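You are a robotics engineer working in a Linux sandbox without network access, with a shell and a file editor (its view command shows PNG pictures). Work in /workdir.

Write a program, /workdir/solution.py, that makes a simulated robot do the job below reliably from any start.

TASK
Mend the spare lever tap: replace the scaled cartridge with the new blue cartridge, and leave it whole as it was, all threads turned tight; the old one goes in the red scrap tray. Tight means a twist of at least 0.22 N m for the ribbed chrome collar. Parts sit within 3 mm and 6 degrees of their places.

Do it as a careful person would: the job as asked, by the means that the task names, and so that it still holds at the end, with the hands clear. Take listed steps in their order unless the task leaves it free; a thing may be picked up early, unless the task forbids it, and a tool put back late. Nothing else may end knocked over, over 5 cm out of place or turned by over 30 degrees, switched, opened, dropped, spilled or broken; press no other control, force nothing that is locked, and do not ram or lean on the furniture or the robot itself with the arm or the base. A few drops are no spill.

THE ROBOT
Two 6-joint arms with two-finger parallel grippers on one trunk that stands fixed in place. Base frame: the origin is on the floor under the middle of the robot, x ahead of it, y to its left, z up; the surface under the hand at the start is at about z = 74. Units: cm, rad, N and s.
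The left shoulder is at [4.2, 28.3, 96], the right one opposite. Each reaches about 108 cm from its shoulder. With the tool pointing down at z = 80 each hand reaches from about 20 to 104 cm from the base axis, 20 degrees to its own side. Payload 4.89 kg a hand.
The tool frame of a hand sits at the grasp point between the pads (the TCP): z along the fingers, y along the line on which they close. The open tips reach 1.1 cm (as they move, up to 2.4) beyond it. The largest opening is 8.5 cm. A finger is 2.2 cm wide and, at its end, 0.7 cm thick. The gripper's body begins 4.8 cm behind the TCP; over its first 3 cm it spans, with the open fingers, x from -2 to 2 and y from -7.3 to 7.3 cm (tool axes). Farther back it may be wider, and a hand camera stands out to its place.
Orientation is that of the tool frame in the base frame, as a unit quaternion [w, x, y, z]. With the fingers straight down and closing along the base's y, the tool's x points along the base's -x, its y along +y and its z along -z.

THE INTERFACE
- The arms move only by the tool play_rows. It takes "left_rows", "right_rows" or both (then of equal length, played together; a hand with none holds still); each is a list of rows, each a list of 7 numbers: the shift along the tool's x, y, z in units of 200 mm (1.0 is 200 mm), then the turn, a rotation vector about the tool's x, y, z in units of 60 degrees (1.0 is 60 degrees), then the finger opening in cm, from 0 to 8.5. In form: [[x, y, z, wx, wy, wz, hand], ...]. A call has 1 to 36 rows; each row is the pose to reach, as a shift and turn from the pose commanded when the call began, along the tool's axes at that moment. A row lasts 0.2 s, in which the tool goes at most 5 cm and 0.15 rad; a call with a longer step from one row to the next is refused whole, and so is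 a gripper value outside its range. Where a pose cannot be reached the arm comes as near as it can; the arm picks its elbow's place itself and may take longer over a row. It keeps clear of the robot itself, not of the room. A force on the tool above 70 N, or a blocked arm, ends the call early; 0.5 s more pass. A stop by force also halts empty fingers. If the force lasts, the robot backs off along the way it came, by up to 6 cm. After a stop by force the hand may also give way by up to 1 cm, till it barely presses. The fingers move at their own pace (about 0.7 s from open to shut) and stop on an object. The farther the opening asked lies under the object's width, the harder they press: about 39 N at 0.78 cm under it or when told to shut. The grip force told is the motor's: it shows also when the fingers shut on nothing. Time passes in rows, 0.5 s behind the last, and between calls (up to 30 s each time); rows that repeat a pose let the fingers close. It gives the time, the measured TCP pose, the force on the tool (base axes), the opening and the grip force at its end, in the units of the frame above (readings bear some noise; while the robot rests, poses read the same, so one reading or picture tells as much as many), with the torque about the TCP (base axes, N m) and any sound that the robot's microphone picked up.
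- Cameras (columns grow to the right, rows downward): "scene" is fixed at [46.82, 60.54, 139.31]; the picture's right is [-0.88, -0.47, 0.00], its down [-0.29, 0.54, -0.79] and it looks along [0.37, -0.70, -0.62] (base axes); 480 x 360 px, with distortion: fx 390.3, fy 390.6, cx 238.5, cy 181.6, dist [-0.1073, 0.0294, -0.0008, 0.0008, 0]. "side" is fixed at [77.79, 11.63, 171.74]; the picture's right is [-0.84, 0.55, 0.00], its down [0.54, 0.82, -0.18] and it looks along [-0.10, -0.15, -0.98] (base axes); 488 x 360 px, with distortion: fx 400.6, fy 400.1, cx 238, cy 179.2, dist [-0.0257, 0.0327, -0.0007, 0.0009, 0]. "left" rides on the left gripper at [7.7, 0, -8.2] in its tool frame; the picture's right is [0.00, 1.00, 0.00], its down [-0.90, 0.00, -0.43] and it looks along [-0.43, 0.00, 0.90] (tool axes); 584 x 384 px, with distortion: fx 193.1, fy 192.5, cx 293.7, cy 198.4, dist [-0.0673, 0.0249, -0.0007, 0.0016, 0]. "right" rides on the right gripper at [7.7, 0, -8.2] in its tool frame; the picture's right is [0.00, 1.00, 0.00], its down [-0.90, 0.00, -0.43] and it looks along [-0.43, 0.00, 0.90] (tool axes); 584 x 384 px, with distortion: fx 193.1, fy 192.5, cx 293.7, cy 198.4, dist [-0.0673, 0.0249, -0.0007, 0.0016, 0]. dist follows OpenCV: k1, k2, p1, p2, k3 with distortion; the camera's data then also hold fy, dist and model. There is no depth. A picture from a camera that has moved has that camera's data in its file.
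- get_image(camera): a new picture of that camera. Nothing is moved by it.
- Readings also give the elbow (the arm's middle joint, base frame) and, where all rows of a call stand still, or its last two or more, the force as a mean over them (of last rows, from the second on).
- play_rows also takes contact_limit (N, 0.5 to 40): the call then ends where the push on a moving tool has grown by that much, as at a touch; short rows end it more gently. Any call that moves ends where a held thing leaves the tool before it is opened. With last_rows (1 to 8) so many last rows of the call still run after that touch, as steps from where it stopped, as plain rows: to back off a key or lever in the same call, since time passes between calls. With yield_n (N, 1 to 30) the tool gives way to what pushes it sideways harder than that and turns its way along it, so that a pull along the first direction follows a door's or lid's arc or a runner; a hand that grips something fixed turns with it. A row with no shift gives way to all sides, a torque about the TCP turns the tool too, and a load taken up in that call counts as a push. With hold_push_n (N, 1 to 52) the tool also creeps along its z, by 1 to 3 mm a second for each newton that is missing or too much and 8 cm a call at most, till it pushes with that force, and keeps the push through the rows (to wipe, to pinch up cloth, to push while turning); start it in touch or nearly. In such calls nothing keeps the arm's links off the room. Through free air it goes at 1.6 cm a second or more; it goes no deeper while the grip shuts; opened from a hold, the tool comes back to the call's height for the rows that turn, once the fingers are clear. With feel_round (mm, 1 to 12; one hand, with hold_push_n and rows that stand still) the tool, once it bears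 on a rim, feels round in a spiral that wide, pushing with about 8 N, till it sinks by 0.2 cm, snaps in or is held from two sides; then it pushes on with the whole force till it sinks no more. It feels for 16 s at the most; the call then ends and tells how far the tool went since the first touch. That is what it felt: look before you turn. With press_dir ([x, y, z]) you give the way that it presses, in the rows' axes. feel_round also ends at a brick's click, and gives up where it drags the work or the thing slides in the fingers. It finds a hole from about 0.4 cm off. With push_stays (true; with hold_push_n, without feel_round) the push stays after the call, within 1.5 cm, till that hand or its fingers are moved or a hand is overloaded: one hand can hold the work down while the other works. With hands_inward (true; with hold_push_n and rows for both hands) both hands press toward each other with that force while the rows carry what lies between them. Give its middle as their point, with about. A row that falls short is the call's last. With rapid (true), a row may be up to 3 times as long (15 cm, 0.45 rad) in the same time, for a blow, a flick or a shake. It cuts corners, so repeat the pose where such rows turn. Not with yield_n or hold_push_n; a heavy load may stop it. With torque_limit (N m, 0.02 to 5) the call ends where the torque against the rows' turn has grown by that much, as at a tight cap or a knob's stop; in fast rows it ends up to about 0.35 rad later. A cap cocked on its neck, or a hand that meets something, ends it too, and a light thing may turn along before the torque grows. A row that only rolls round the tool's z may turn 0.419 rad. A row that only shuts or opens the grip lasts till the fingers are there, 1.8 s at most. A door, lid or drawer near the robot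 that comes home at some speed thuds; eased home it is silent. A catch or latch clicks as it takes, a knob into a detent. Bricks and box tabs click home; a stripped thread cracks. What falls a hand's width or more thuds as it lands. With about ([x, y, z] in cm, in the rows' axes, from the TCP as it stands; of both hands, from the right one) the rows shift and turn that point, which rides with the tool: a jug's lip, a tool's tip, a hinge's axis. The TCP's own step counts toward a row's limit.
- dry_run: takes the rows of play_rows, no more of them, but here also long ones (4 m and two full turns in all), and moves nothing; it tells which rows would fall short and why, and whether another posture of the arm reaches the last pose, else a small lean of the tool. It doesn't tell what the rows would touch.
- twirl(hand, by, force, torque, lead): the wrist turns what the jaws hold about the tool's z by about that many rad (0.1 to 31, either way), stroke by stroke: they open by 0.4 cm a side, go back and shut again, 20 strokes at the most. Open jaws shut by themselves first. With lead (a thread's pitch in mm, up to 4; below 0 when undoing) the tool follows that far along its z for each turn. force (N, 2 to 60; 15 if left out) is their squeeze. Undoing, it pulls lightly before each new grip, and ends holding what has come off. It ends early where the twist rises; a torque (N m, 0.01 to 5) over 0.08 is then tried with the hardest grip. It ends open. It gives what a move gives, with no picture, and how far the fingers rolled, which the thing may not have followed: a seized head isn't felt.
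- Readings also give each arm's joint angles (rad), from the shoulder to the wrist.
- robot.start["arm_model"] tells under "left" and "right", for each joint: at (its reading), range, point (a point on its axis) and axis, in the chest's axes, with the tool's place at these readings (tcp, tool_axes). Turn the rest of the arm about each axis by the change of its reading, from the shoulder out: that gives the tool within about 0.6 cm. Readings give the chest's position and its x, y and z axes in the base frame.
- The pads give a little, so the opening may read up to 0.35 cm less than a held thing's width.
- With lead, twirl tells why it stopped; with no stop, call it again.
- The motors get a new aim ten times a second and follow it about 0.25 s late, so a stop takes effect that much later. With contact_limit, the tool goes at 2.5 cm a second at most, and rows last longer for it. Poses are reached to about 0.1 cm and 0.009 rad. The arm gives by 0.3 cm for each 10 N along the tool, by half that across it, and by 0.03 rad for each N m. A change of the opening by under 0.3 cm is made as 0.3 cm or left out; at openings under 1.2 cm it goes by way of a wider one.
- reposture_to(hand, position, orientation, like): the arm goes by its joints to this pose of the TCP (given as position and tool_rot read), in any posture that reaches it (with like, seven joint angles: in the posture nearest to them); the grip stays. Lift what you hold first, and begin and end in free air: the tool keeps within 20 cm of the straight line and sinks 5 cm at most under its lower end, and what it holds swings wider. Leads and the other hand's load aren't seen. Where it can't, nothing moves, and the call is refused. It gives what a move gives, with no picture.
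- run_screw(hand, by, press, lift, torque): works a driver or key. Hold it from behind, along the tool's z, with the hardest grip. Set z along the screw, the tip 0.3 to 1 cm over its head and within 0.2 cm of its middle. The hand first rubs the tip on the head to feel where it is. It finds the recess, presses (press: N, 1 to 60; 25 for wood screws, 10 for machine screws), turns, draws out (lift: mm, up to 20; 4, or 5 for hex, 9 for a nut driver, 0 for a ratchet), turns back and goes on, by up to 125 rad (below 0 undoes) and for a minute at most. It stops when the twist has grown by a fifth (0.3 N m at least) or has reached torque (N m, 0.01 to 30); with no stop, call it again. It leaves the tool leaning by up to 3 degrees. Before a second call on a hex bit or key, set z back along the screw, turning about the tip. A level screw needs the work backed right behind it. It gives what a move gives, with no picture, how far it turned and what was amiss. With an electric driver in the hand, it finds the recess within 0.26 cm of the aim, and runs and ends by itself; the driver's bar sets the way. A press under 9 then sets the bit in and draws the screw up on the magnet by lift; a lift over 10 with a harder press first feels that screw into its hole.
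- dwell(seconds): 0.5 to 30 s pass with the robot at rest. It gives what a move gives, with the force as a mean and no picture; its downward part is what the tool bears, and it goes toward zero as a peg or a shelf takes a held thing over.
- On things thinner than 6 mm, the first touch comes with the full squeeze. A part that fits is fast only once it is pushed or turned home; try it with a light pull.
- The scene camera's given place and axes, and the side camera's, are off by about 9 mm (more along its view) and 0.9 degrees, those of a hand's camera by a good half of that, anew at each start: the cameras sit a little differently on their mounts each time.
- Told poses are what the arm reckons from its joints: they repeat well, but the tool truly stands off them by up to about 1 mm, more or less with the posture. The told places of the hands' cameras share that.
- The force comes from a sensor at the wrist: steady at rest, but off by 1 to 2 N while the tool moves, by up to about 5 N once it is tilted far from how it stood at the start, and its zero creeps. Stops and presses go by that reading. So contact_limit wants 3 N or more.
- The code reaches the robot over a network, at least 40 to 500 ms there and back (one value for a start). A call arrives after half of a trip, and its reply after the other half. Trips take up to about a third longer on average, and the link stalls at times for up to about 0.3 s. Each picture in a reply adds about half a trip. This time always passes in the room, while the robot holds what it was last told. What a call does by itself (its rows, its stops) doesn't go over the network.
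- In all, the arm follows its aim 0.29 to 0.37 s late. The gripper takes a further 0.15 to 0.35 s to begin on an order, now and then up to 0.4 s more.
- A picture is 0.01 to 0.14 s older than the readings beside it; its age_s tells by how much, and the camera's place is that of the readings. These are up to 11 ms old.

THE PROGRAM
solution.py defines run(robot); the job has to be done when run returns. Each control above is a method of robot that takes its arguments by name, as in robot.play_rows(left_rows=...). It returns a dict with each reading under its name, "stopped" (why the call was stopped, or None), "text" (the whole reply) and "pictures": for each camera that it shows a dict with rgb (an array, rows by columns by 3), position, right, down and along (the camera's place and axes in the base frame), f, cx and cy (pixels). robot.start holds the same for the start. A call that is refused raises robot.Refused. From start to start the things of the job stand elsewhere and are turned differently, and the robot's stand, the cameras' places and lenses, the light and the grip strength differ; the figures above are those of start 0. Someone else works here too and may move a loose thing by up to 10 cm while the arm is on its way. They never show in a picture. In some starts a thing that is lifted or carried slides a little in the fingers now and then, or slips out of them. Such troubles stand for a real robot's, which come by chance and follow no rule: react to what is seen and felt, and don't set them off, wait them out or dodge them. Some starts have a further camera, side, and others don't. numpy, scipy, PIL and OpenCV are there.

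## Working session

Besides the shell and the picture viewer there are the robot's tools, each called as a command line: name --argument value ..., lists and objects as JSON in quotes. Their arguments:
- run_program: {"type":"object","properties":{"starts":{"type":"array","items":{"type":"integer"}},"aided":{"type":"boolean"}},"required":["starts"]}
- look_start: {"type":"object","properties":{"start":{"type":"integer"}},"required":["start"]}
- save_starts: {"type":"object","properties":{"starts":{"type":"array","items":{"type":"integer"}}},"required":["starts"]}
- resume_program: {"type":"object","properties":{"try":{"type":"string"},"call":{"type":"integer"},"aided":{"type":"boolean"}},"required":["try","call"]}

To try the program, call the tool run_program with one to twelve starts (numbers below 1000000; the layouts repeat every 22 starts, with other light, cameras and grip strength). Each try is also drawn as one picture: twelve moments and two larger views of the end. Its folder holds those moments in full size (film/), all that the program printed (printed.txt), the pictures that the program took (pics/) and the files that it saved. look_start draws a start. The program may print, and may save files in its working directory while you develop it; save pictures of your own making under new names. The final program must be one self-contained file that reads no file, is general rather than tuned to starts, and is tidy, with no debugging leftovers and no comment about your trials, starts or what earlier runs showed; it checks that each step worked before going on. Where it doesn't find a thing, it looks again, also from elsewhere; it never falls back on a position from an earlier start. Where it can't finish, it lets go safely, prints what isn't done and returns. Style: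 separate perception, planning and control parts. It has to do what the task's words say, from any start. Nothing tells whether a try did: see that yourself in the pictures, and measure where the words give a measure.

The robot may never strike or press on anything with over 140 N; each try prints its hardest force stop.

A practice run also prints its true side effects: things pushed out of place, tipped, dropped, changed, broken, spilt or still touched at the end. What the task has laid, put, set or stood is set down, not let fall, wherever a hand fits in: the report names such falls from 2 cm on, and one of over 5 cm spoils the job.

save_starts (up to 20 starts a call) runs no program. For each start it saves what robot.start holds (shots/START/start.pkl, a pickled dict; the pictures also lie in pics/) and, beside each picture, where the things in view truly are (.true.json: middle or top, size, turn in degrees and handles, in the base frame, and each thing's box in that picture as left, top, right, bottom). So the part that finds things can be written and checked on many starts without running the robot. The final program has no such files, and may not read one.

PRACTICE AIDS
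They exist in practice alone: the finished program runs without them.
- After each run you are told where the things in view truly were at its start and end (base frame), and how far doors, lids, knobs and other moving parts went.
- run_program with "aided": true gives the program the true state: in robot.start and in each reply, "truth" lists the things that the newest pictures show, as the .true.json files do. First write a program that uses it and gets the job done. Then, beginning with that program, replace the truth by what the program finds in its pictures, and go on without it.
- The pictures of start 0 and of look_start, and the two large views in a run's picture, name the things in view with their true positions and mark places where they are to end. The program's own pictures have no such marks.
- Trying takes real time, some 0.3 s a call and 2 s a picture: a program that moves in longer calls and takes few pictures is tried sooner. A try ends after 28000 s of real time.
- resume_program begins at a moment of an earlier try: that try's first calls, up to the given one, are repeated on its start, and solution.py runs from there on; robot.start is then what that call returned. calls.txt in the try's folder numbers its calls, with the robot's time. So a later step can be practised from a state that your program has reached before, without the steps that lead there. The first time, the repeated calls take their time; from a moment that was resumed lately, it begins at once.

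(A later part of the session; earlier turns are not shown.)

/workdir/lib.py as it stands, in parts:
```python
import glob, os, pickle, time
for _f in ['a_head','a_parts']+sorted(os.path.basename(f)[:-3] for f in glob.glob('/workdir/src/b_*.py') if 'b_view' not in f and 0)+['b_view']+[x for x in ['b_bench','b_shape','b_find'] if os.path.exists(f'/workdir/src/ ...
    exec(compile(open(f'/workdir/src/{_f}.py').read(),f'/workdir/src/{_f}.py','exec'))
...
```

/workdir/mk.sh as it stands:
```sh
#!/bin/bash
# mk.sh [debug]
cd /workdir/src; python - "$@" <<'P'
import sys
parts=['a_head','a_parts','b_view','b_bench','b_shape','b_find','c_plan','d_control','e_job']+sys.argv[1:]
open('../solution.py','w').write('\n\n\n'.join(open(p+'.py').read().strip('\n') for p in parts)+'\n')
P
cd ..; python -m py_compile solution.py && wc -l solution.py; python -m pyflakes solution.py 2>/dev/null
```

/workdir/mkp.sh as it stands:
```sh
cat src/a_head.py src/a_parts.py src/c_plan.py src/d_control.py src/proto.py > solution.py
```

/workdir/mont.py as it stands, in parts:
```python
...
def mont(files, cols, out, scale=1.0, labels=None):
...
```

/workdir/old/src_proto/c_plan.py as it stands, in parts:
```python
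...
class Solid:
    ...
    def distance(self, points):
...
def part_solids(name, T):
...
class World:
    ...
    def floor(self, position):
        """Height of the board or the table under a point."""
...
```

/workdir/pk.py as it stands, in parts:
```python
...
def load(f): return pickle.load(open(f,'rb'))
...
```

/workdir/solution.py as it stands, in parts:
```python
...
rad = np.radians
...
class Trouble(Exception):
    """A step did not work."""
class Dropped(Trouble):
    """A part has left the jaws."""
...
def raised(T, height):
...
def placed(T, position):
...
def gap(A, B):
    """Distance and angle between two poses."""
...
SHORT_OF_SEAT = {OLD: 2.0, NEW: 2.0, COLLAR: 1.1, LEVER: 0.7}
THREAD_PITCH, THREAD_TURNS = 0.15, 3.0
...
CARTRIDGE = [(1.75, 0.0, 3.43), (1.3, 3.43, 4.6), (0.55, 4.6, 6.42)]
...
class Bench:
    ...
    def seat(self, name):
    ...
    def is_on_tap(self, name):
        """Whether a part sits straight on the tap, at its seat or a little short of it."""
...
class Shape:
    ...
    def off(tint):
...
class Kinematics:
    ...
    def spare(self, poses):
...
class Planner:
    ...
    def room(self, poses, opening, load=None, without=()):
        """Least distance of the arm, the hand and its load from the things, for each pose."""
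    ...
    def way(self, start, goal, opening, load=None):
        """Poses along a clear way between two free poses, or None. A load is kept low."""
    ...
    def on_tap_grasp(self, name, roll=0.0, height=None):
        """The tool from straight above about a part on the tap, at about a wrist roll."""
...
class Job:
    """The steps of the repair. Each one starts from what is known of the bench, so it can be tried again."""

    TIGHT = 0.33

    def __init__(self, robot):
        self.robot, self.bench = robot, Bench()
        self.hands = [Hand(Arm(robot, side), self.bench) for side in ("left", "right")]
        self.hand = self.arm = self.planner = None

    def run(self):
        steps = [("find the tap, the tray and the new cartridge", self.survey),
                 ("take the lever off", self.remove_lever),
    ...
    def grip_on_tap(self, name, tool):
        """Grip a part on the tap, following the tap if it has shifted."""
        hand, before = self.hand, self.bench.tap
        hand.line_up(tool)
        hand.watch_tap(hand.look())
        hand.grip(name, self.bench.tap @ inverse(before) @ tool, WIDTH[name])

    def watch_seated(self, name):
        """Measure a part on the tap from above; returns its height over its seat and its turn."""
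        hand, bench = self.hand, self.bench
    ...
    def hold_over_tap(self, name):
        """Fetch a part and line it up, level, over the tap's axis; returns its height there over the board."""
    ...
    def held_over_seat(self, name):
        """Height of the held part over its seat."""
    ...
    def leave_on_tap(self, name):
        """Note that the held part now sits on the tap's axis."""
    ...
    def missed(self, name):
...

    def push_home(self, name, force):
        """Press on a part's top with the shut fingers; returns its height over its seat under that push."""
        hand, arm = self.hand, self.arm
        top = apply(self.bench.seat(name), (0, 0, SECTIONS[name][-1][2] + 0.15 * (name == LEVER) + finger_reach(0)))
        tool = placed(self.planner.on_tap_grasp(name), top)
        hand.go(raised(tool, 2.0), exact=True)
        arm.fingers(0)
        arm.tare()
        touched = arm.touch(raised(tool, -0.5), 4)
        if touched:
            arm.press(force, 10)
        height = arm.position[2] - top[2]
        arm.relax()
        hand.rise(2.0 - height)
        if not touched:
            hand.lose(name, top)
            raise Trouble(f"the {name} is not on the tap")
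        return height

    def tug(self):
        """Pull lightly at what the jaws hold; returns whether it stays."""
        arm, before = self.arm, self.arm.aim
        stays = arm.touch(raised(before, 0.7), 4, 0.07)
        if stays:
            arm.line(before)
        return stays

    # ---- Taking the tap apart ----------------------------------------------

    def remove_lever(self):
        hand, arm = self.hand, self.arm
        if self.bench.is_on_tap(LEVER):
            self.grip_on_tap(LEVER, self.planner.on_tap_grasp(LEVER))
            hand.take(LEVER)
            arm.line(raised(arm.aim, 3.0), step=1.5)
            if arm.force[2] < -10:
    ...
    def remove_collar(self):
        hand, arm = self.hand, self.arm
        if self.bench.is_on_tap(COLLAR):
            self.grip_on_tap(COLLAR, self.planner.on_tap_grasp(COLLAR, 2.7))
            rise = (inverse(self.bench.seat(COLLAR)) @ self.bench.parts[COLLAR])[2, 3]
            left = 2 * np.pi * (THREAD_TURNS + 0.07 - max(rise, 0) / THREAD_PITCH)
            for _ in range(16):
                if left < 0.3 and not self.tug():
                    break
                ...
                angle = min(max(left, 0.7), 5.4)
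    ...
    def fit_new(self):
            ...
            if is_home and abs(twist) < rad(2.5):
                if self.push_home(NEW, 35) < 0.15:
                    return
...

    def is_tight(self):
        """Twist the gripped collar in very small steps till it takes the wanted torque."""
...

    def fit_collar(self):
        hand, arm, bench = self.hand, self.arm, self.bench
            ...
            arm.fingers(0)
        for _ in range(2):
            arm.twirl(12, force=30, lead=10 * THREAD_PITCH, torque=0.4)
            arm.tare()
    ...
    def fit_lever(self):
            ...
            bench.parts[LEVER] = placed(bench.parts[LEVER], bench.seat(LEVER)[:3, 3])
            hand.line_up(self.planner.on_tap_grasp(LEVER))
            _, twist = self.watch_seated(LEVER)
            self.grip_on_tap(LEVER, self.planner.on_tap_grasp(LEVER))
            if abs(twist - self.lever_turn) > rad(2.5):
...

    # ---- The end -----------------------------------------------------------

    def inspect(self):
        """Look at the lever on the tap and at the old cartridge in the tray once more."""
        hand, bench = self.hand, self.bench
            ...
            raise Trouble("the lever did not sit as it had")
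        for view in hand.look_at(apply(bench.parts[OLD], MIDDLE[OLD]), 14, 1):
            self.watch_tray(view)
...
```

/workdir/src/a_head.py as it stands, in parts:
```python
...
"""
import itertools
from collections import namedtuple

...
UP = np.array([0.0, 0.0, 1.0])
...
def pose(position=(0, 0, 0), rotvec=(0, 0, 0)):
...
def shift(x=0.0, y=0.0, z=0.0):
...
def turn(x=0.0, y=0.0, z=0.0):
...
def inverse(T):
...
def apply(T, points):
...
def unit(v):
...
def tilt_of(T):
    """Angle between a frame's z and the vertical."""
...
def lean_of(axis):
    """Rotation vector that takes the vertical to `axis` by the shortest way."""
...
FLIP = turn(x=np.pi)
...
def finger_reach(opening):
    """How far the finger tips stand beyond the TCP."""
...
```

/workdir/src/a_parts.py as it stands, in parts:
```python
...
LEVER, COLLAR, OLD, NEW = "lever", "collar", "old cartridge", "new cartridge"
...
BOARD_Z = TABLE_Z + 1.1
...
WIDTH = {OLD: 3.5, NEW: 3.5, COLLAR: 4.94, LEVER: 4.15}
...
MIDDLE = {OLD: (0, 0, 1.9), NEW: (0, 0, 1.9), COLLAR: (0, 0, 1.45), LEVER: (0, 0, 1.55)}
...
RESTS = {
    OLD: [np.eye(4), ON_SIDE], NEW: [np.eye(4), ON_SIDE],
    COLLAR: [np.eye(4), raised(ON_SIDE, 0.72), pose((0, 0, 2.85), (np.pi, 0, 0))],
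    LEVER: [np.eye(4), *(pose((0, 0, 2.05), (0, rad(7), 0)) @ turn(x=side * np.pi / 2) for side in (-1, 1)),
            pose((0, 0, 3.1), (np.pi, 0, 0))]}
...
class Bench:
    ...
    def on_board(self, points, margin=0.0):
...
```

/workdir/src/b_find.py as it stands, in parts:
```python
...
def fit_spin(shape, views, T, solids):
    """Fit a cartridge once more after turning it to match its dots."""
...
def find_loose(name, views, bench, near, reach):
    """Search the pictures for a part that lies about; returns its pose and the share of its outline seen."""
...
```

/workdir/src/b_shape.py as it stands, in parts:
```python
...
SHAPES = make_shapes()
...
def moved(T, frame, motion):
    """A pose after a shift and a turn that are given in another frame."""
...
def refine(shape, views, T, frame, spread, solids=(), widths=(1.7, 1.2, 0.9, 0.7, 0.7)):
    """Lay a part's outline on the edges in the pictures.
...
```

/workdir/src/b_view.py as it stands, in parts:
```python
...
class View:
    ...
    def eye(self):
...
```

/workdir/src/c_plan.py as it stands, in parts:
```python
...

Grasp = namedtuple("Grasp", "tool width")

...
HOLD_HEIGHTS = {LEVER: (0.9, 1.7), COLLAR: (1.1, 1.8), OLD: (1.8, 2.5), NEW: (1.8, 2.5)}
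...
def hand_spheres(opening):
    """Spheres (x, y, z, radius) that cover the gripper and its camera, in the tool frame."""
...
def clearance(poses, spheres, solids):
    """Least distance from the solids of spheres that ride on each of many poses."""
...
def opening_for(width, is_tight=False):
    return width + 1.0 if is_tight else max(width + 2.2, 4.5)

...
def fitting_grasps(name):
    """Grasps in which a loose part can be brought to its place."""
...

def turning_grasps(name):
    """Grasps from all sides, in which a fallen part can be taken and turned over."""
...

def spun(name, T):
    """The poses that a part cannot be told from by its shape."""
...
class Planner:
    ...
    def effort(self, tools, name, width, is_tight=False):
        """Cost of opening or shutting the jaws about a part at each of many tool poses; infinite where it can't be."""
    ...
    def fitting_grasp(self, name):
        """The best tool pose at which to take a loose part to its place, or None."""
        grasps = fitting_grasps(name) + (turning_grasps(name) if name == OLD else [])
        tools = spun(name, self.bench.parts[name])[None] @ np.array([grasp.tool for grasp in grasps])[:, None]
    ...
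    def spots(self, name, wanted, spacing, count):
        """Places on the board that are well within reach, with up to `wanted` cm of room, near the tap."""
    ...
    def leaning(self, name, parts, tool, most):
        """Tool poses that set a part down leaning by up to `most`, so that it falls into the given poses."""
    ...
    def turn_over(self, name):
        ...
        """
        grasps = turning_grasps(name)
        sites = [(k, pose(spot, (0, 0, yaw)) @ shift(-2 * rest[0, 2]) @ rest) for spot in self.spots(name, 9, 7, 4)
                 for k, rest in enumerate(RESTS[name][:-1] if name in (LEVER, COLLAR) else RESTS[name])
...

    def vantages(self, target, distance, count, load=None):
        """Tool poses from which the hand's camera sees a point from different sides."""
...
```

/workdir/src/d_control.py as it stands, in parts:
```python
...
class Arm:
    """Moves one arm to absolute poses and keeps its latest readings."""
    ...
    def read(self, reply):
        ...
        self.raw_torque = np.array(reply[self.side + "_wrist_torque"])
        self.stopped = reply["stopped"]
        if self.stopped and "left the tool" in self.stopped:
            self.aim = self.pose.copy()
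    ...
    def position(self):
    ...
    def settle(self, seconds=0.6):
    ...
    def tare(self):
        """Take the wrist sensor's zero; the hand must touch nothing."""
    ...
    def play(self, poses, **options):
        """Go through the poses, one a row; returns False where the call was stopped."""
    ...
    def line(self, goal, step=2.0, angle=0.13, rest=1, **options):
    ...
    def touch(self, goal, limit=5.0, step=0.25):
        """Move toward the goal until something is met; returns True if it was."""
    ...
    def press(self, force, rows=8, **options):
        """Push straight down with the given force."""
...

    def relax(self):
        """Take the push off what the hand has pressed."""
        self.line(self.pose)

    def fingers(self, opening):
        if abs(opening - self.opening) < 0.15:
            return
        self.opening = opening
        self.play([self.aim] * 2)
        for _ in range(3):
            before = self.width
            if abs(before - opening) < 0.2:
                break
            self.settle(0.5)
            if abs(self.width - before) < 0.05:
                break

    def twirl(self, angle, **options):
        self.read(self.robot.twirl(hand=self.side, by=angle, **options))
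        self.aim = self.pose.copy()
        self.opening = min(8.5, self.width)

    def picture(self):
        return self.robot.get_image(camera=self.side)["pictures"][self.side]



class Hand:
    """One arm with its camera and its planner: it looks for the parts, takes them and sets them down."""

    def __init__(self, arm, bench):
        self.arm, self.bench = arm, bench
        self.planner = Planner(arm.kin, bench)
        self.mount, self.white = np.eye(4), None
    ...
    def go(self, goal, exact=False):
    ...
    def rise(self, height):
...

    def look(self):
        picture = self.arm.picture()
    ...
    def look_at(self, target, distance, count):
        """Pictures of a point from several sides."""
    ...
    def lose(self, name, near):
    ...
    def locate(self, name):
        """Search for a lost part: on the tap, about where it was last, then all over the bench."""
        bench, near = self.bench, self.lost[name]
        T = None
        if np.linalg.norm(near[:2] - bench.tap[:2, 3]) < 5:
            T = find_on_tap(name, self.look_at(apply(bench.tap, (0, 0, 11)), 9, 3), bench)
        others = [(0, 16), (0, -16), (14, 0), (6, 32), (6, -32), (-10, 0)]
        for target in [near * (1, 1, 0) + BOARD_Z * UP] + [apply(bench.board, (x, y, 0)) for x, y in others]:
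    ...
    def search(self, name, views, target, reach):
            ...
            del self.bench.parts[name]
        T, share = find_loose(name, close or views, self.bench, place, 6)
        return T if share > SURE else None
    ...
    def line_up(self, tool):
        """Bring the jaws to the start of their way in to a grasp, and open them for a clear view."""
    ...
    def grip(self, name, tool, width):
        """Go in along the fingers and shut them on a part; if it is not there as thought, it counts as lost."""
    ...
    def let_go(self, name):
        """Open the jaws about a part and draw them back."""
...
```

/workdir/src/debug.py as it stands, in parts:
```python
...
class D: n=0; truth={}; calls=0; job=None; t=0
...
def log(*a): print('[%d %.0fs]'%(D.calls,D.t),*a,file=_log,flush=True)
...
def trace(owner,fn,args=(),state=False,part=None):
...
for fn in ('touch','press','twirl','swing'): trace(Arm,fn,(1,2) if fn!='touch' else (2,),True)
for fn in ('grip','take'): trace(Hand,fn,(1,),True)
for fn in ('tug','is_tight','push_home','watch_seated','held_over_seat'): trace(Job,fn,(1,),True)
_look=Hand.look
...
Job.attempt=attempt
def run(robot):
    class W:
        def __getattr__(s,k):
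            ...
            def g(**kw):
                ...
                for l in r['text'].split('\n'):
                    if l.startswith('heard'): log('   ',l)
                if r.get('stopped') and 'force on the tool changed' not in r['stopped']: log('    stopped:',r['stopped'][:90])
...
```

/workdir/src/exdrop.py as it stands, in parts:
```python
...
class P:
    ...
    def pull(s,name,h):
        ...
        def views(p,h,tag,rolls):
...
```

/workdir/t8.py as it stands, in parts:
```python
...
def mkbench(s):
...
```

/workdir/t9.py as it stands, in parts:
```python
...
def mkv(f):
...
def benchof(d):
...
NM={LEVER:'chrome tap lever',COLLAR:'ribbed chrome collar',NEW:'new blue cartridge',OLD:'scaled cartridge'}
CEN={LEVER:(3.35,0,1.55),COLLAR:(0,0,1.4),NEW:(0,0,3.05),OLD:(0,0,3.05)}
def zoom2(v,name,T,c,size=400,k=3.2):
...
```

```bash
cd /workdir && cp -r src old/src_020 && python - <<'E'
import re
def sub(f,a,b,n=1):
    s=open(f).read(); assert s.count(a)>=1,(f,a); open(f,'w').write(s.replace(a,b) if n==0 else s.replace(a,b,n))
# ---- planner: more grasps
f='src/c_plan.py'
sub(f,'Grasp = namedtuple("Grasp", "tool width")','Grasp = namedtuple("Grasp", "tool width cost", defaults=[0.0])')
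s=open(f).read()
a=s.index('def turning_grasps'); b=s.index('def spun')
s=s[:a]+'''@functools.lru_cache
def turning_grasps(name):
    """Grasps from all sides, in which a fallen part can be taken and turned over. Those with a cost are makeshifts."""
    lengthwise, endwise = turn(z=np.pi / 2), turn(x=np.pi / 2)
    holds = [(shift(z=height), WIDTH[name], 0) for height in HOLD_HEIGHTS[name]]
    if name == LEVER:
        holds += [(shift(z=0.7) @ lengthwise, WIDTH[name], 0), (shift(4.2, 0, 2.55) @ endwise, 0.6, 0),
                  (shift(6.8, 0, 2.7) @ endwise, 0.5, 2), (shift(z=1.4) @ endwise, 2.8, 2),
                  (shift(3.9, 0, 2.55), 1.73, 2), (shift(6.8, 0, 2.7), 1.73, 3)]
    elif name == COLLAR:
        holds += [(shift(z=1.42) @ endwise, 2.85, 2)]
    else:
        holds += [(shift(z=5.9), 1.0, 3), (shift(z=3.2) @ endwise, 6.4, 3)]
    grasps, solids = [], part_solids(name, np.eye(4))
    for (frame, width, cost), depth, angle, spin in itertools.product(
            holds, (0.9, 0.45), np.arange(32) * np.pi / 16, (0, np.pi)):
        tool = frame @ turn(y=angle) @ turn(z=spin) @ FLIP @ shift(z=depth - finger_reach(width))
        poses = np.array([tool, tool @ shift(z=-2)])
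        if all(clearance(poses, hand_spheres(opening_for(width, tight)), solids).min() > 0.1 for tight in (True, False)):
            grasps.append(Grasp(tool, width, cost + 3 * (depth < 0.9)))
    return grasps


'''+s[b:]
s=s.replace('return width + 1.0 if is_tight else max(width + 2.2, 4.5)','return width + 1.0 if is_tight else float(np.clip(width + 2.2, 3.5, 8.3))')
s=s.replace('''(turning_grasps(name) if name == OLD else [])''','''[grasp for grasp in turning_grasps(name) if name == OLD and not grasp.cost]''')
a=s.index('        grasps = turning_grasps(name)\n        sites'); b=s.index('    def vantages')
s=s[:a]+'''        here = spun(name, self.bench.parts[name])
        firsts = [(self.effort(here @ grasp.tool, name, grasp.width, True) + grasp.cost, grasp)
                  for grasp in turning_grasps(name)]
        firsts.sort(key=lambda first: first[0].min())
        firsts, grasps = zip(*[first for rank, first in enumerate(firsts) if rank < 20 or not first[1].cost])
        rests = RESTS[name][:-1] if name in (LEVER, COLLAR) else RESTS[name]
        parts = np.array([pose(spot, (0, 0, yaw)) @ shift(-2 * rest[0, 2]) @ rest for rest in rests
                          for spot in self.spots(name, 9, 7, 4) for yaw in np.arange(16) * np.pi / 8])
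        upright, site_costs = parts[:, 2, 2] > 0.9, self.site_costs(name, parts)
        most = np.where(upright & (name in (LEVER, COLLAR)), 0.6, 0.12)[:, None]
        takes, puts, tools = [], [], []
        for grasp in grasps:
            takes.append(self.effort(parts @ grasp.tool, name, grasp.width) + grasp.cost)
            options = [self.leaning(name, parts, grasp.tool, share * most) for share in (0, 0.5, 1)]
            costs = np.array([self.effort(poses, name, grasp.width) + 8 * lean ** 2 for poses, lean in options])
            puts.append(costs.min(0) + site_costs)
            tools.append(np.array([poses for poses, _ in options])[costs.argmin(0), np.arange(len(parts))])
        firsts, takes, puts = map(np.array, (firsts, takes, puts))
        ready = np.min([self.effort(parts @ grasp.tool, name, grasp.width) for grasp in fitting_grasps(name)], 0)
        onward = np.where(upright, np.minimum(ready, 6), np.inf)
        onward = np.where(upright, onward, 3 + (takes + (puts + onward).min(1, keepdims=True)).min(0))
        total = firsts.min(1, keepdims=True) + puts + onward
        if not np.isfinite(total.min()):
            return None
        g, site = np.unravel_index(np.argmin(total), total.shape)
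        return here[np.argmin(firsts[g])] @ grasps[g].tool, grasps[g].width, tools[g][site], parts[site]

'''+s[b:]
open(f,'w').write(s)
sub('src/a_head.py','import itertools\n','import functools\nimport itertools\n')
E
cat > mc.py <<'E'
from t8 import *
import sys
def sample_pose(b,n,rng):
    others=b.solids(('floor',n)); P=SHAPES[n].points[::11]
    for _ in range(4000):
        k=rng.integers(len(RESTS[n])); xy=rng.normal(size=2)*7*(1 if rng.random()<0.7 else 2)
        T=b.tap@pose((*xy,0),(0,0,rng.uniform(-np.pi,np.pi)))@RESTS[n][k]
        mid=apply(T,MIDDLE[n]); T[2,3]+=b.floor(mid)-BOARD_Z
        if n==LEVER and k:
            piv=pose(apply(T,MIDDLE[n]),(0,0,np.arctan2(T[1,0],T[0,0]))); H=P[P[:,0]>2.3]
            for p in np.arange(0.35,-0.5,-0.02):
                U=moved(T,piv,(0,0,0,0,p,0)); q=apply(U,H)
                if (q[:,2]-b.floor(q)).min()>0: break
            T=U
        q=apply(T,P)
        if (q[:,2]-b.floor(q)).min()<-0.1 or not b.on_board(q,-3).all(): continue
        d=min(s.distance(q).min() for s in others)
        if d<-0.1: continue
        q=q[q[:,2]>b.floor(apply(T,MIDDLE[n]))+0.3]; d=min(s.distance(q).min() for s in others)
        yield k,T,d
def can(p,n):
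    b=p.bench; here=spun(n,b.parts[n]); best=np.inf,None
    G=fitting_grasps(n)+turning_grasps(n)
    for w in {g.width for g in G}:
        gs=[g for g in G if g.width==w]
        c=p.effort(here[None]@np.array([g.tool for g in gs])[:,None],n,w,True).min(1)+[g.cost for g in gs]
        if c.min()<best[0]: best=c.min(),gs[c.argmin()]
    return best
if __name__=='__main__':
  rng=np.random.default_rng(int(sys.argv[1])); bad=[]
  for n in (LEVER,COLLAR,NEW):
    print(n,len(turning_grasps(n))); res=[]
    for s in range(0,22,2):
        b,p=mkbench(s+int(sys.argv[1])%2); b.parts.pop(LEVER)
        if n!=LEVER: b.parts.pop(COLLAR)
        if n==NEW: b.parts.pop(OLD); b.parts.pop(NEW)
        it=sample_pose(b,n,rng)
        for i in range(8):
            for k,T,d in it:
                if i%2==0 or d<0.15: break
            b.parts[n]=T; c,g=can(p,n); res.append((g is not None,g is not None and g.cost>0))
            if g is None: bad.append((s,n,k,T)); print('  none',s,k,apply(inverse(b.tap),apply(T,MIDDLE[n])).round(1),'hd %.0f'%np.degrees(np.arctan2(*(inverse(b.tap)@T)[1::-1,0 if n==LEVER else 2])),'d %.2f'%d,'tapx %.0f'%b.tap[0,3])
            del b.parts[n]
    print(n,'ok %.2f makeshift %.2f'%tuple(np.mean(res,0)))
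E
(OMP_NUM_THREADS=1 python mc.py 0 > o0.txt 2>&1 &  OMP_NUM_THREADS=1 python mc.py 1 > o1.txt 2>&1; wait); cat o0.txt o1.txt
```

```text
lever 610
  none 2 1 [-8.6  5.3  2. ] hd 61 d 0.12 tapx 82
  none 4 3 [-4.5 -0.8  3. ] hd -38 d 0.12 tapx 86
  none 4 3 [-4.4 -0.6  3. ] hd 147 d 0.08 tapx 86
  none 6 1 [ 0.8 -6.2  3.5] hd -147 d 0.31 tapx 86
  none 6 3 [ 2. -4.  3.] hd 65 d 0.08 tapx 86
  none 6 2 [-6.8  0.9  2. ] hd 46 d -0.04 tapx 86
  none 6 3 [-7.4 -3.8  1.5] hd -57 d 0.06 tapx 86
  none 8 2 [-4.7  3.5  3.5] hd 16 d 0.09 tapx 82
  none 8 3 [ -5.8 -11.    1.5] hd -148 d 0.07 tapx 82
  none 10 2 [ 1.7 -3.7  3.5] hd 11 d 0.04 tapx 76
  none 12 1 [-6.4 -2.7  2. ] hd -102 d 0.03 tapx 82
  none 14 0 [ -9.  -17.2   1.5] hd -41 d 0.10 tapx 82
  none 16 1 [1.5 3.7 3.5] hd -29 d 0.04 tapx 74
  none 20 1 [4.7 3.6 3.5] hd -28 d 0.05 tapx 82
lever ok 0.84 makeshift 0.23
collar 384
  none 0 1 [ 3.4 -3.5  3.9] hd 153 d -0.09 tapx 76
collar ok 0.99 makeshift 0.10
new cartridge 432
new cartridge ok 1.00 makeshift 0.11
lever 610
  none 2 2 [-3.   8.8  2. ] hd -36 d 0.02 tapx 86
  none 8 2 [5.1 3.4 3.5] hd 157 d -0.04 tapx 86
  none 8 2 [-8.3 -0.5  2. ] hd -43 d 0.01 tapx 86
  none 8 3 [-4.7  1.   3. ] hd 30 d -0.04 tapx 86
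  none 8 1 [-8.2 -5.3  2. ] hd -17 d 0.01 tapx 86
  none 8 2 [ -6.9 -13.1   2. ] hd -93 d 0.33 tapx 86
  none 8 2 [ -7.  -22.3   2. ] hd 167 d -0.03 tapx 86
  none 10 2 [-7.9 -4.9  2. ] hd -169 d 0.66 tapx 82
  none 12 3 [-13.    1.7   1.5] hd -4 d 0.14 tapx 86
  none 12 0 [-7.1 -1.5  1.5] hd -165 d 0.00 tapx 86
  none 12 0 [-14.1  -0.1   1.5] hd -64 d 1.86 tapx 86
  none 12 3 [-4.4 -1.   3. ] hd -135 d 0.12 tapx 86
  none 14 1 [-6.3 -8.2  2. ] hd 7 d 0.03 tapx 86
  none 14 1 [2.2 4.2 3.5] hd -22 d 0.30 tapx 86
lever ok 0.84 makeshift 0.30
collar 384
  none 8 2 [-4.9  3.1  2.8] hd 81 d 0.31 tapx 86
  none 8 1 [ 4.3 -3.5  3.9] hd 49 d 0.02 tapx 86
  none 12 0 [-5.1 -9.9  1.5] hd 0 d 0.59 tapx 86
  none 12 1 [-6.9 -1.8  2.5] hd -22 d 0.11 tapx 86
  none 14 1 [-14.7 -20.1   2.5] hd -79 d 1.39 tapx 86
  none 20 1 [-3.8 19.5  2.5] hd 125 d 0.14 tapx 76
collar ok 0.93 makeshift 0.09
new cartridge 432
  none 14 1 [-7.8 -3.9  1.8] hd -168 d 0.66 tapx 86
new cartridge ok 0.99 makeshift 0.19
```

```bash
cd /workdir && cat > ed.py <<'E'
def sub(f,a,b):
    f='/workdir/src/'+f+'.py'; s=open(f).read(); assert s.count(a)==1,(f,s.count(a),a); open(f,'w').write(s.replace(a,b))
def between(f,a,b,new):
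    f='/workdir/src/'+f+'.py'; s=open(f).read(); assert s.count(a)==1,(f,a); i=s.index(a); j=s.index(b,i) if b else len(s); open(f,'w').write(s[:i]+new+s[j:])
E
python - <<'E'
from ed import *
# ---- perception: lever's pitch on uneven floors
between('b_find','def settle_on','def find_loose','''def on_its_handle(T, bench):
    """A fallen lever's pose, pitched about its hub till its handle rests on what lies under it."""
    pivot = pose(apply(T, MIDDLE[LEVER]), np.arctan2(T[1, 0], T[0, 0]) * UP)
    handle = SHAPES[LEVER].patches[SHAPES[LEVER].patches[:, 0] > 3]
    for pitch in np.arange(0.3, -0.4, -0.02):
        pitched = moved(T, pivot, (0, 0, 0, 0, pitch, 0))
        points = apply(pitched, handle)
        if np.all(points[:, 2] > bench.floor(points)):
            break
    return pitched


def settle_on(name, views, bench, T):
    """Fits of a loose part from a rough pose, as it is and laid flat, each with the share of its outline seen."""
    shape, solids = SHAPES[name], bench.solids(("floor", "leaflet", name))
    pivot = pose(apply(T, MIDDLE[name]), np.arctan2(T[1, 0], T[0, 0]) * UP)
    fits = [refine(shape, views, T, pivot, (0.4, 0.4, 0.4 if len(views) > 1 else 0.1, 0.12, 0.12, 0.15), solids)]
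    for rest in RESTS[name]:
        up = T[:3, :3] @ rest[2, :3]
        if name != LEVER and abs(rest[2, 2]) < 0.5:
            up = unit(UP - T[2, 2] * T[:3, 2] + 1e-9)
        if up[2] > 0.88:
            flat = pivot @ pose((0, 0, 0), pivot[:3, :3].T @ -lean_of(up)) @ inverse(pivot) @ T
            flat[2, 3] = bench.floor(pivot[:3, 3]) + rest[2, 3]
            roll = pitch = 0.08 if name in (OLD, NEW) and rest is RESTS[name][0] else 0.008
            if name == LEVER and rest is not RESTS[name][0]:
                flat, pitch = on_its_handle(flat, bench), 0.05
            fits.append(refine(shape, views, flat, pivot, (0.6, 0.6, 0.05, roll, pitch, 0.15), solids))
    return [fit_spin(shape, views, T, solids) for T, _ in fits] if name in (OLD, NEW) else fits


''')
E
cat > t10.py <<'E'
from t9 import *
out=[]
for k0 in (10,16,22,28,40):
    W=[mkv(f'runs/020_start1/{k:03d}.pkl') for k in range(k0,k0+6)]; V=[v for v,_ in W]
    t=W[-1][1]['truth'][NM[LEVER]]; b=benchof(W[0][1]); c=np.array(t['centre'])
    for nm,vs in (('far',V[:3]),('near',V[3:]),('all',V)):
        t0=time.time(); T,sh=find_loose(LEVER,vs,b,np.array([84,-12,76]),6); print(k0,nm,apply(T,CEN[LEVER])-c,'tilt %.0f'%np.degrees(tilt_of(T)),T[:3,0],'%.2f'%sh,'%.1fs'%(time.time()-t0))
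    if k0==10: out=[zoom2(v,LEVER,T,c,k=2.6) for v in V]
mont(out,3,'v/a.png',1)
E
OMP_NUM_THREADS=1 python t10.py
```

```text
10 far [ 0.446  1.12  -0.083] tilt 90 [-0.981  0.179  0.081] 0.36 4.1s
10 near [ 0.277  0.137 -0.006] tilt 90 [-0.99   0.089  0.11 ] 0.53 4.5s
10 all [ 0.268  0.15  -0.044] tilt 90 [-0.991  0.092  0.1  ] 0.54 7.8s
16 far [ 0.315  0.17  -0.021] tilt 90 [-0.991  0.09   0.103] 0.54 3.9s
16 near [ 0.209  0.133 -0.052] tilt 90 [-0.991  0.089  0.104] 0.55 4.5s
16 all [ 0.236  0.131 -0.043] tilt 90 [-0.99   0.088  0.106] 0.53 7.4s
22 far [ 0.318  0.105 -0.002] tilt 90 [-0.992  0.071  0.105] 0.54 3.7s
22 near [ 0.013  0.134 -0.035] tilt 90 [-0.992  0.081  0.093] 0.54 4.7s
22 all [ 0.287  0.131 -0.031] tilt 90 [-0.992  0.085  0.098] 0.53 7.9s
28 far [ 0.19   0.298 -0.177] tilt 90 [-0.988  0.142  0.052] 0.47 4.3s
28 near [ 0.088  0.156 -0.088] tilt 90 [-0.992  0.086  0.09 ] 0.53 4.3s
28 all [ 0.246  0.166 -0.072] tilt 90 [-0.992  0.091  0.09 ] 0.51 8.3s
40 far [0.293 0.151 0.071] tilt 90 [-0.988  0.083  0.127] 0.55 3.9s
40 near [ 0.219  0.143 -0.033] tilt 90 [-0.989  0.092  0.112] 0.54 4.7s
40 all [ 0.225  0.147 -0.024] tilt 90 [-0.989  0.092  0.114] 0.54 7.9s
```

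View /workdir/v/a.png

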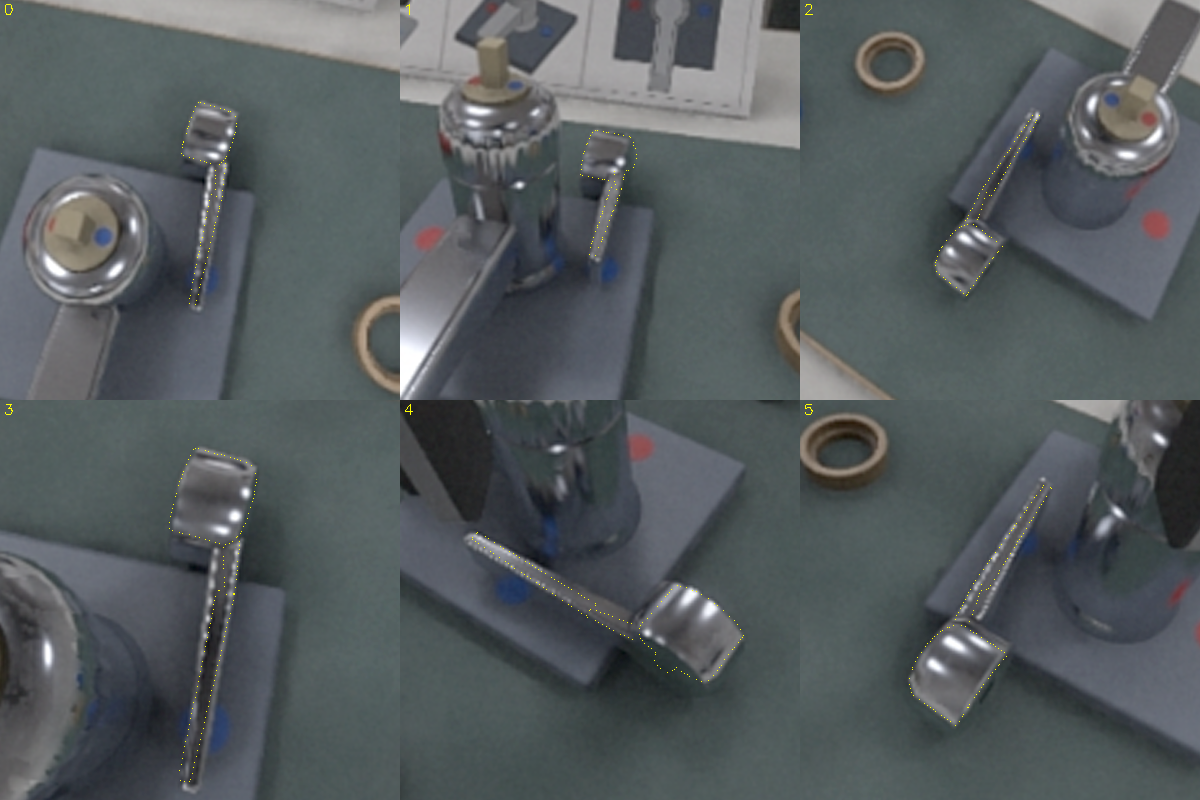

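```bash
cd /workdir && python - <<'E'
from ed import *
# ---- control
sub('d_control','''        self.stopped = reply["stopped"]
''','''        self.stopped = reply["stopped"]
''')
between('d_control','    def relax(self):','    def fingers','''    def relax(self):
        """Take the load off what the hand has pressed or gripped."""
        self.line(self.pose)

    def tug(self, force):
        """Pull up in small steps at what the jaws hold; returns whether it bears the force, and then eases off."""
        start = self.pose.copy()
        while self.position[2] < start[2, 3] + 0.6:
            self.line(raised(self.aim, 0.11), rest=2)
            if self.force[2] < -force:
                self.line(start)
                return True
        return False

''')
sub('d_control','''        T, share = find_loose(name, close or views, self.bench, place, 6)''','''        T, share = find_loose(name, close + views[:2], self.bench, place, 6)''')
sub('d_control','''        bench, near = self.bench, self.lost[name]
        T = None
''','''        bench, near = self.bench, self.lost[name]
        T = None
        if self.arm.position[2] < BOARD_Z + 12:
            self.draw_back()
''')
sub('d_control','''    def look(self):''','''    def draw_back(self):
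        """Draw the hand back along its fingers, as far as there is room."""
        for length in (6, 4, 2):
            tool = self.arm.aim @ shift(z=-length)
            if self.arm.kin.spare([tool]) > 0 and self.planner.room([tool], self.arm.width)[0] > 0.3:
                return self.arm.glide([tool])

    def look(self):''')
s=open('src/d_control.py').read().replace('\n\n\n\n\nclass Hand','\n\n\nclass Hand'); open('src/d_control.py','w').write(s)
# ---- job
sub('e_job','''    TIGHT = 0.33
''','''    COLLAR_TORQUE = 0.4
''')
sub('e_job','''        hand.grip(name, self.bench.tap @ inverse(before) @ tool, WIDTH[name])
''','''        hand.grip(name, self.bench.tap @ inverse(before) @ tool, WIDTH[name])
        if np.linalg.norm(self.arm.force) > 2.5:
            self.arm.relax()
''')
between('e_job','    def push_home','    # ---- Taking the tap apart','''    def push_stem(self):
        """Press on the new cartridge's stem with the shut fingers; returns its height over its seat."""
        hand, arm = self.hand, self.arm
        top = apply(self.bench.seat(NEW), (0, 0, CARTRIDGE[-1][2] + finger_reach(0)))
        tool = placed(self.planner.on_tap_grasp(NEW), top)
        hand.go(raised(tool, 2.0), exact=True)
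        arm.fingers(0)
        arm.tare()
        touched = arm.touch(raised(tool, -0.5), 4)
        if touched:
            arm.press(35, 10)
        height = arm.position[2] - top[2]
        arm.relax()
        hand.rise(2.0 - height)
        if not touched:
            hand.lose(NEW, top)
            raise Trouble("the new cartridge is not in the tap")
        return height

''')
sub('e_job','self.push_home(NEW, 35)','self.push_stem()')
sub('e_job','if left < 0.3 and not self.tug():','if left < 0.3 and not arm.tug(6):')
between('e_job','    def is_tight','    def fit_collar','')
between('e_job','''        for _ in range(2):
            arm.twirl(12''','    # ---- The end','''        tight = any(arm.twirl(12, force=30, lead=10 * THREAD_PITCH, torque=self.COLLAR_TORQUE) for _ in range(2))
        bench.parts[COLLAR] = bench.seat(COLLAR)
        hand.let_go(COLLAR)
        hand.line_up(self.planner.on_tap_grasp(COLLAR))
        height, _ = self.watch_seated(COLLAR)
        if not tight or height > 0.25:
            self.remove_collar()
            raise Trouble("the collar did not run down tight")

    def start_lever(self):
        """Slide the lever onto the stem, and keep hold of it."""
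        arm = self.arm
        self.hold_over_tap(LEVER)
        arm.tare()
        arm.touch(raised(arm.aim, -self.held_over_seat(LEVER)), 4, 0.2)
        arm.press(12, 8)
        if self.held_over_seat(LEVER) > SHORT_OF_SEAT[LEVER] - 0.1:
            raise self.missed(LEVER)
        self.leave_on_tap(LEVER)

    def snap_lever(self):
        """Press the gripped lever home; returns whether it then stays on under a pull."""
        arm = self.arm
        for force in (36, 46, 52):
            arm.press(force, 10)
            arm.relax()
            if arm.tug(6):
                return True
        arm.press(12, 8)
        arm.relax()
        return False

    def fit_lever(self):
        hand, arm, bench = self.hand, self.arm, self.bench
        is_fast = False
        if not bench.is_on_tap(LEVER):
            self.start_lever()
            is_fast = self.snap_lever()
            hand.let_go(LEVER)
        for _ in range(4):
            bench.parts[LEVER] = placed(bench.parts[LEVER], bench.seat(LEVER)[:3, 3])
            hand.line_up(self.planner.on_tap_grasp(LEVER))
            height, twist = self.watch_seated(LEVER)
            if is_fast and height < 0.3 and abs(twist - self.lever_turn) < rad(3):
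                return
            self.grip_on_tap(LEVER, self.planner.on_tap_grasp(LEVER))
            if abs(twist - self.lever_turn) > rad(2):
                arm.roll(twist - self.lever_turn, step=0.01, torque_limit=0.4)
            is_fast = self.snap_lever()
            hand.let_go(LEVER)
        raise Trouble("the lever does not snap on straight")

''')
between('e_job','''        hand.line_up(self.planner.on_tap_grasp(LEVER))
        height, twist = self.watch_seated(LEVER)
        if abs(height) > 0.3''','''        for view in hand.look_at(apply(bench.parts[OLD]''','')
sub('e_job','"""Look at the lever on the tap and at the old cartridge in the tray once more."""','"""Make sure that the old cartridge is still in the tray."""')
between('d_control','    def twirl(self','    def picture','''    def twirl(self, angle, **options):
        """Turn what the jaws hold stroke by stroke; returns whether the twist rose to the torque asked for."""
        self.read(self.robot.twirl(hand=self.side, by=angle, **options))
        self.aim = self.pose.copy()
        self.opening = min(8.5, self.width)
        return "torque" in (self.stopped or "")

''')
s=open('src/debug.py').read()
s=s.replace("for fn in ('tug','is_tight','push_home','watch_seated','held_over_seat')","trace(Arm,'tug',(1,),True)\nfor fn in ('push_stem','watch_seated','held_over_seat')")
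s=s.replace("if l.startswith('heard'): log('   ',l)","if l.startswith(('heard','fingers rolled')): log('   ',l)")
s=s.replace("for fn in ('grip','take')","for fn in ('grip','take','let_go')")
s=s.replace("def run(robot):",'''# deliberate test drops
INJECT=0
_glide=Arm.glide
def glide(self,way,exact=False):
    h=D.job.hand
    if INJECT and h and h.load and len(way)>3 and h.arm is self:
        D.carries+=1
        if D.carries in D.plan:
            k=max(1,int(len(way)*D.rng.random()**1.3)); _glide(self,way[:k]); log('INJECT',h.load[0],self.position)
            keep=self.opening; self.opening=min(8.5,self.width+1.6)
            rest=[T for T in way[k:k+1]]; rest=[T for T in rest if gap(self.aim,T)[0]<3 and gap(self.aim,T)[1]<0.14]
            self.play([self.aim]*3+rest); self.settle(1.0); self.fingers(0); self.aim=self.pose.copy(); raise Dropped('test drop')
    return _glide(self,way,exact)
Arm.glide=glide
def run(robot):
    D.rng=np.random.default_rng(int(np.sum(robot.start['pictures']['scene']['rgb'],dtype=np.int64))); D.carries=0
    D.plan=set(D.rng.choice(np.arange(1,7+INJECT),INJECT,replace=False).tolist())''')
open('src/debug.py','w').write(s)
E
./mk.sh debug; grep -n "TIGHT\|push_home\|self.tug" solution.py
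```

```text
2434 solution.py
```

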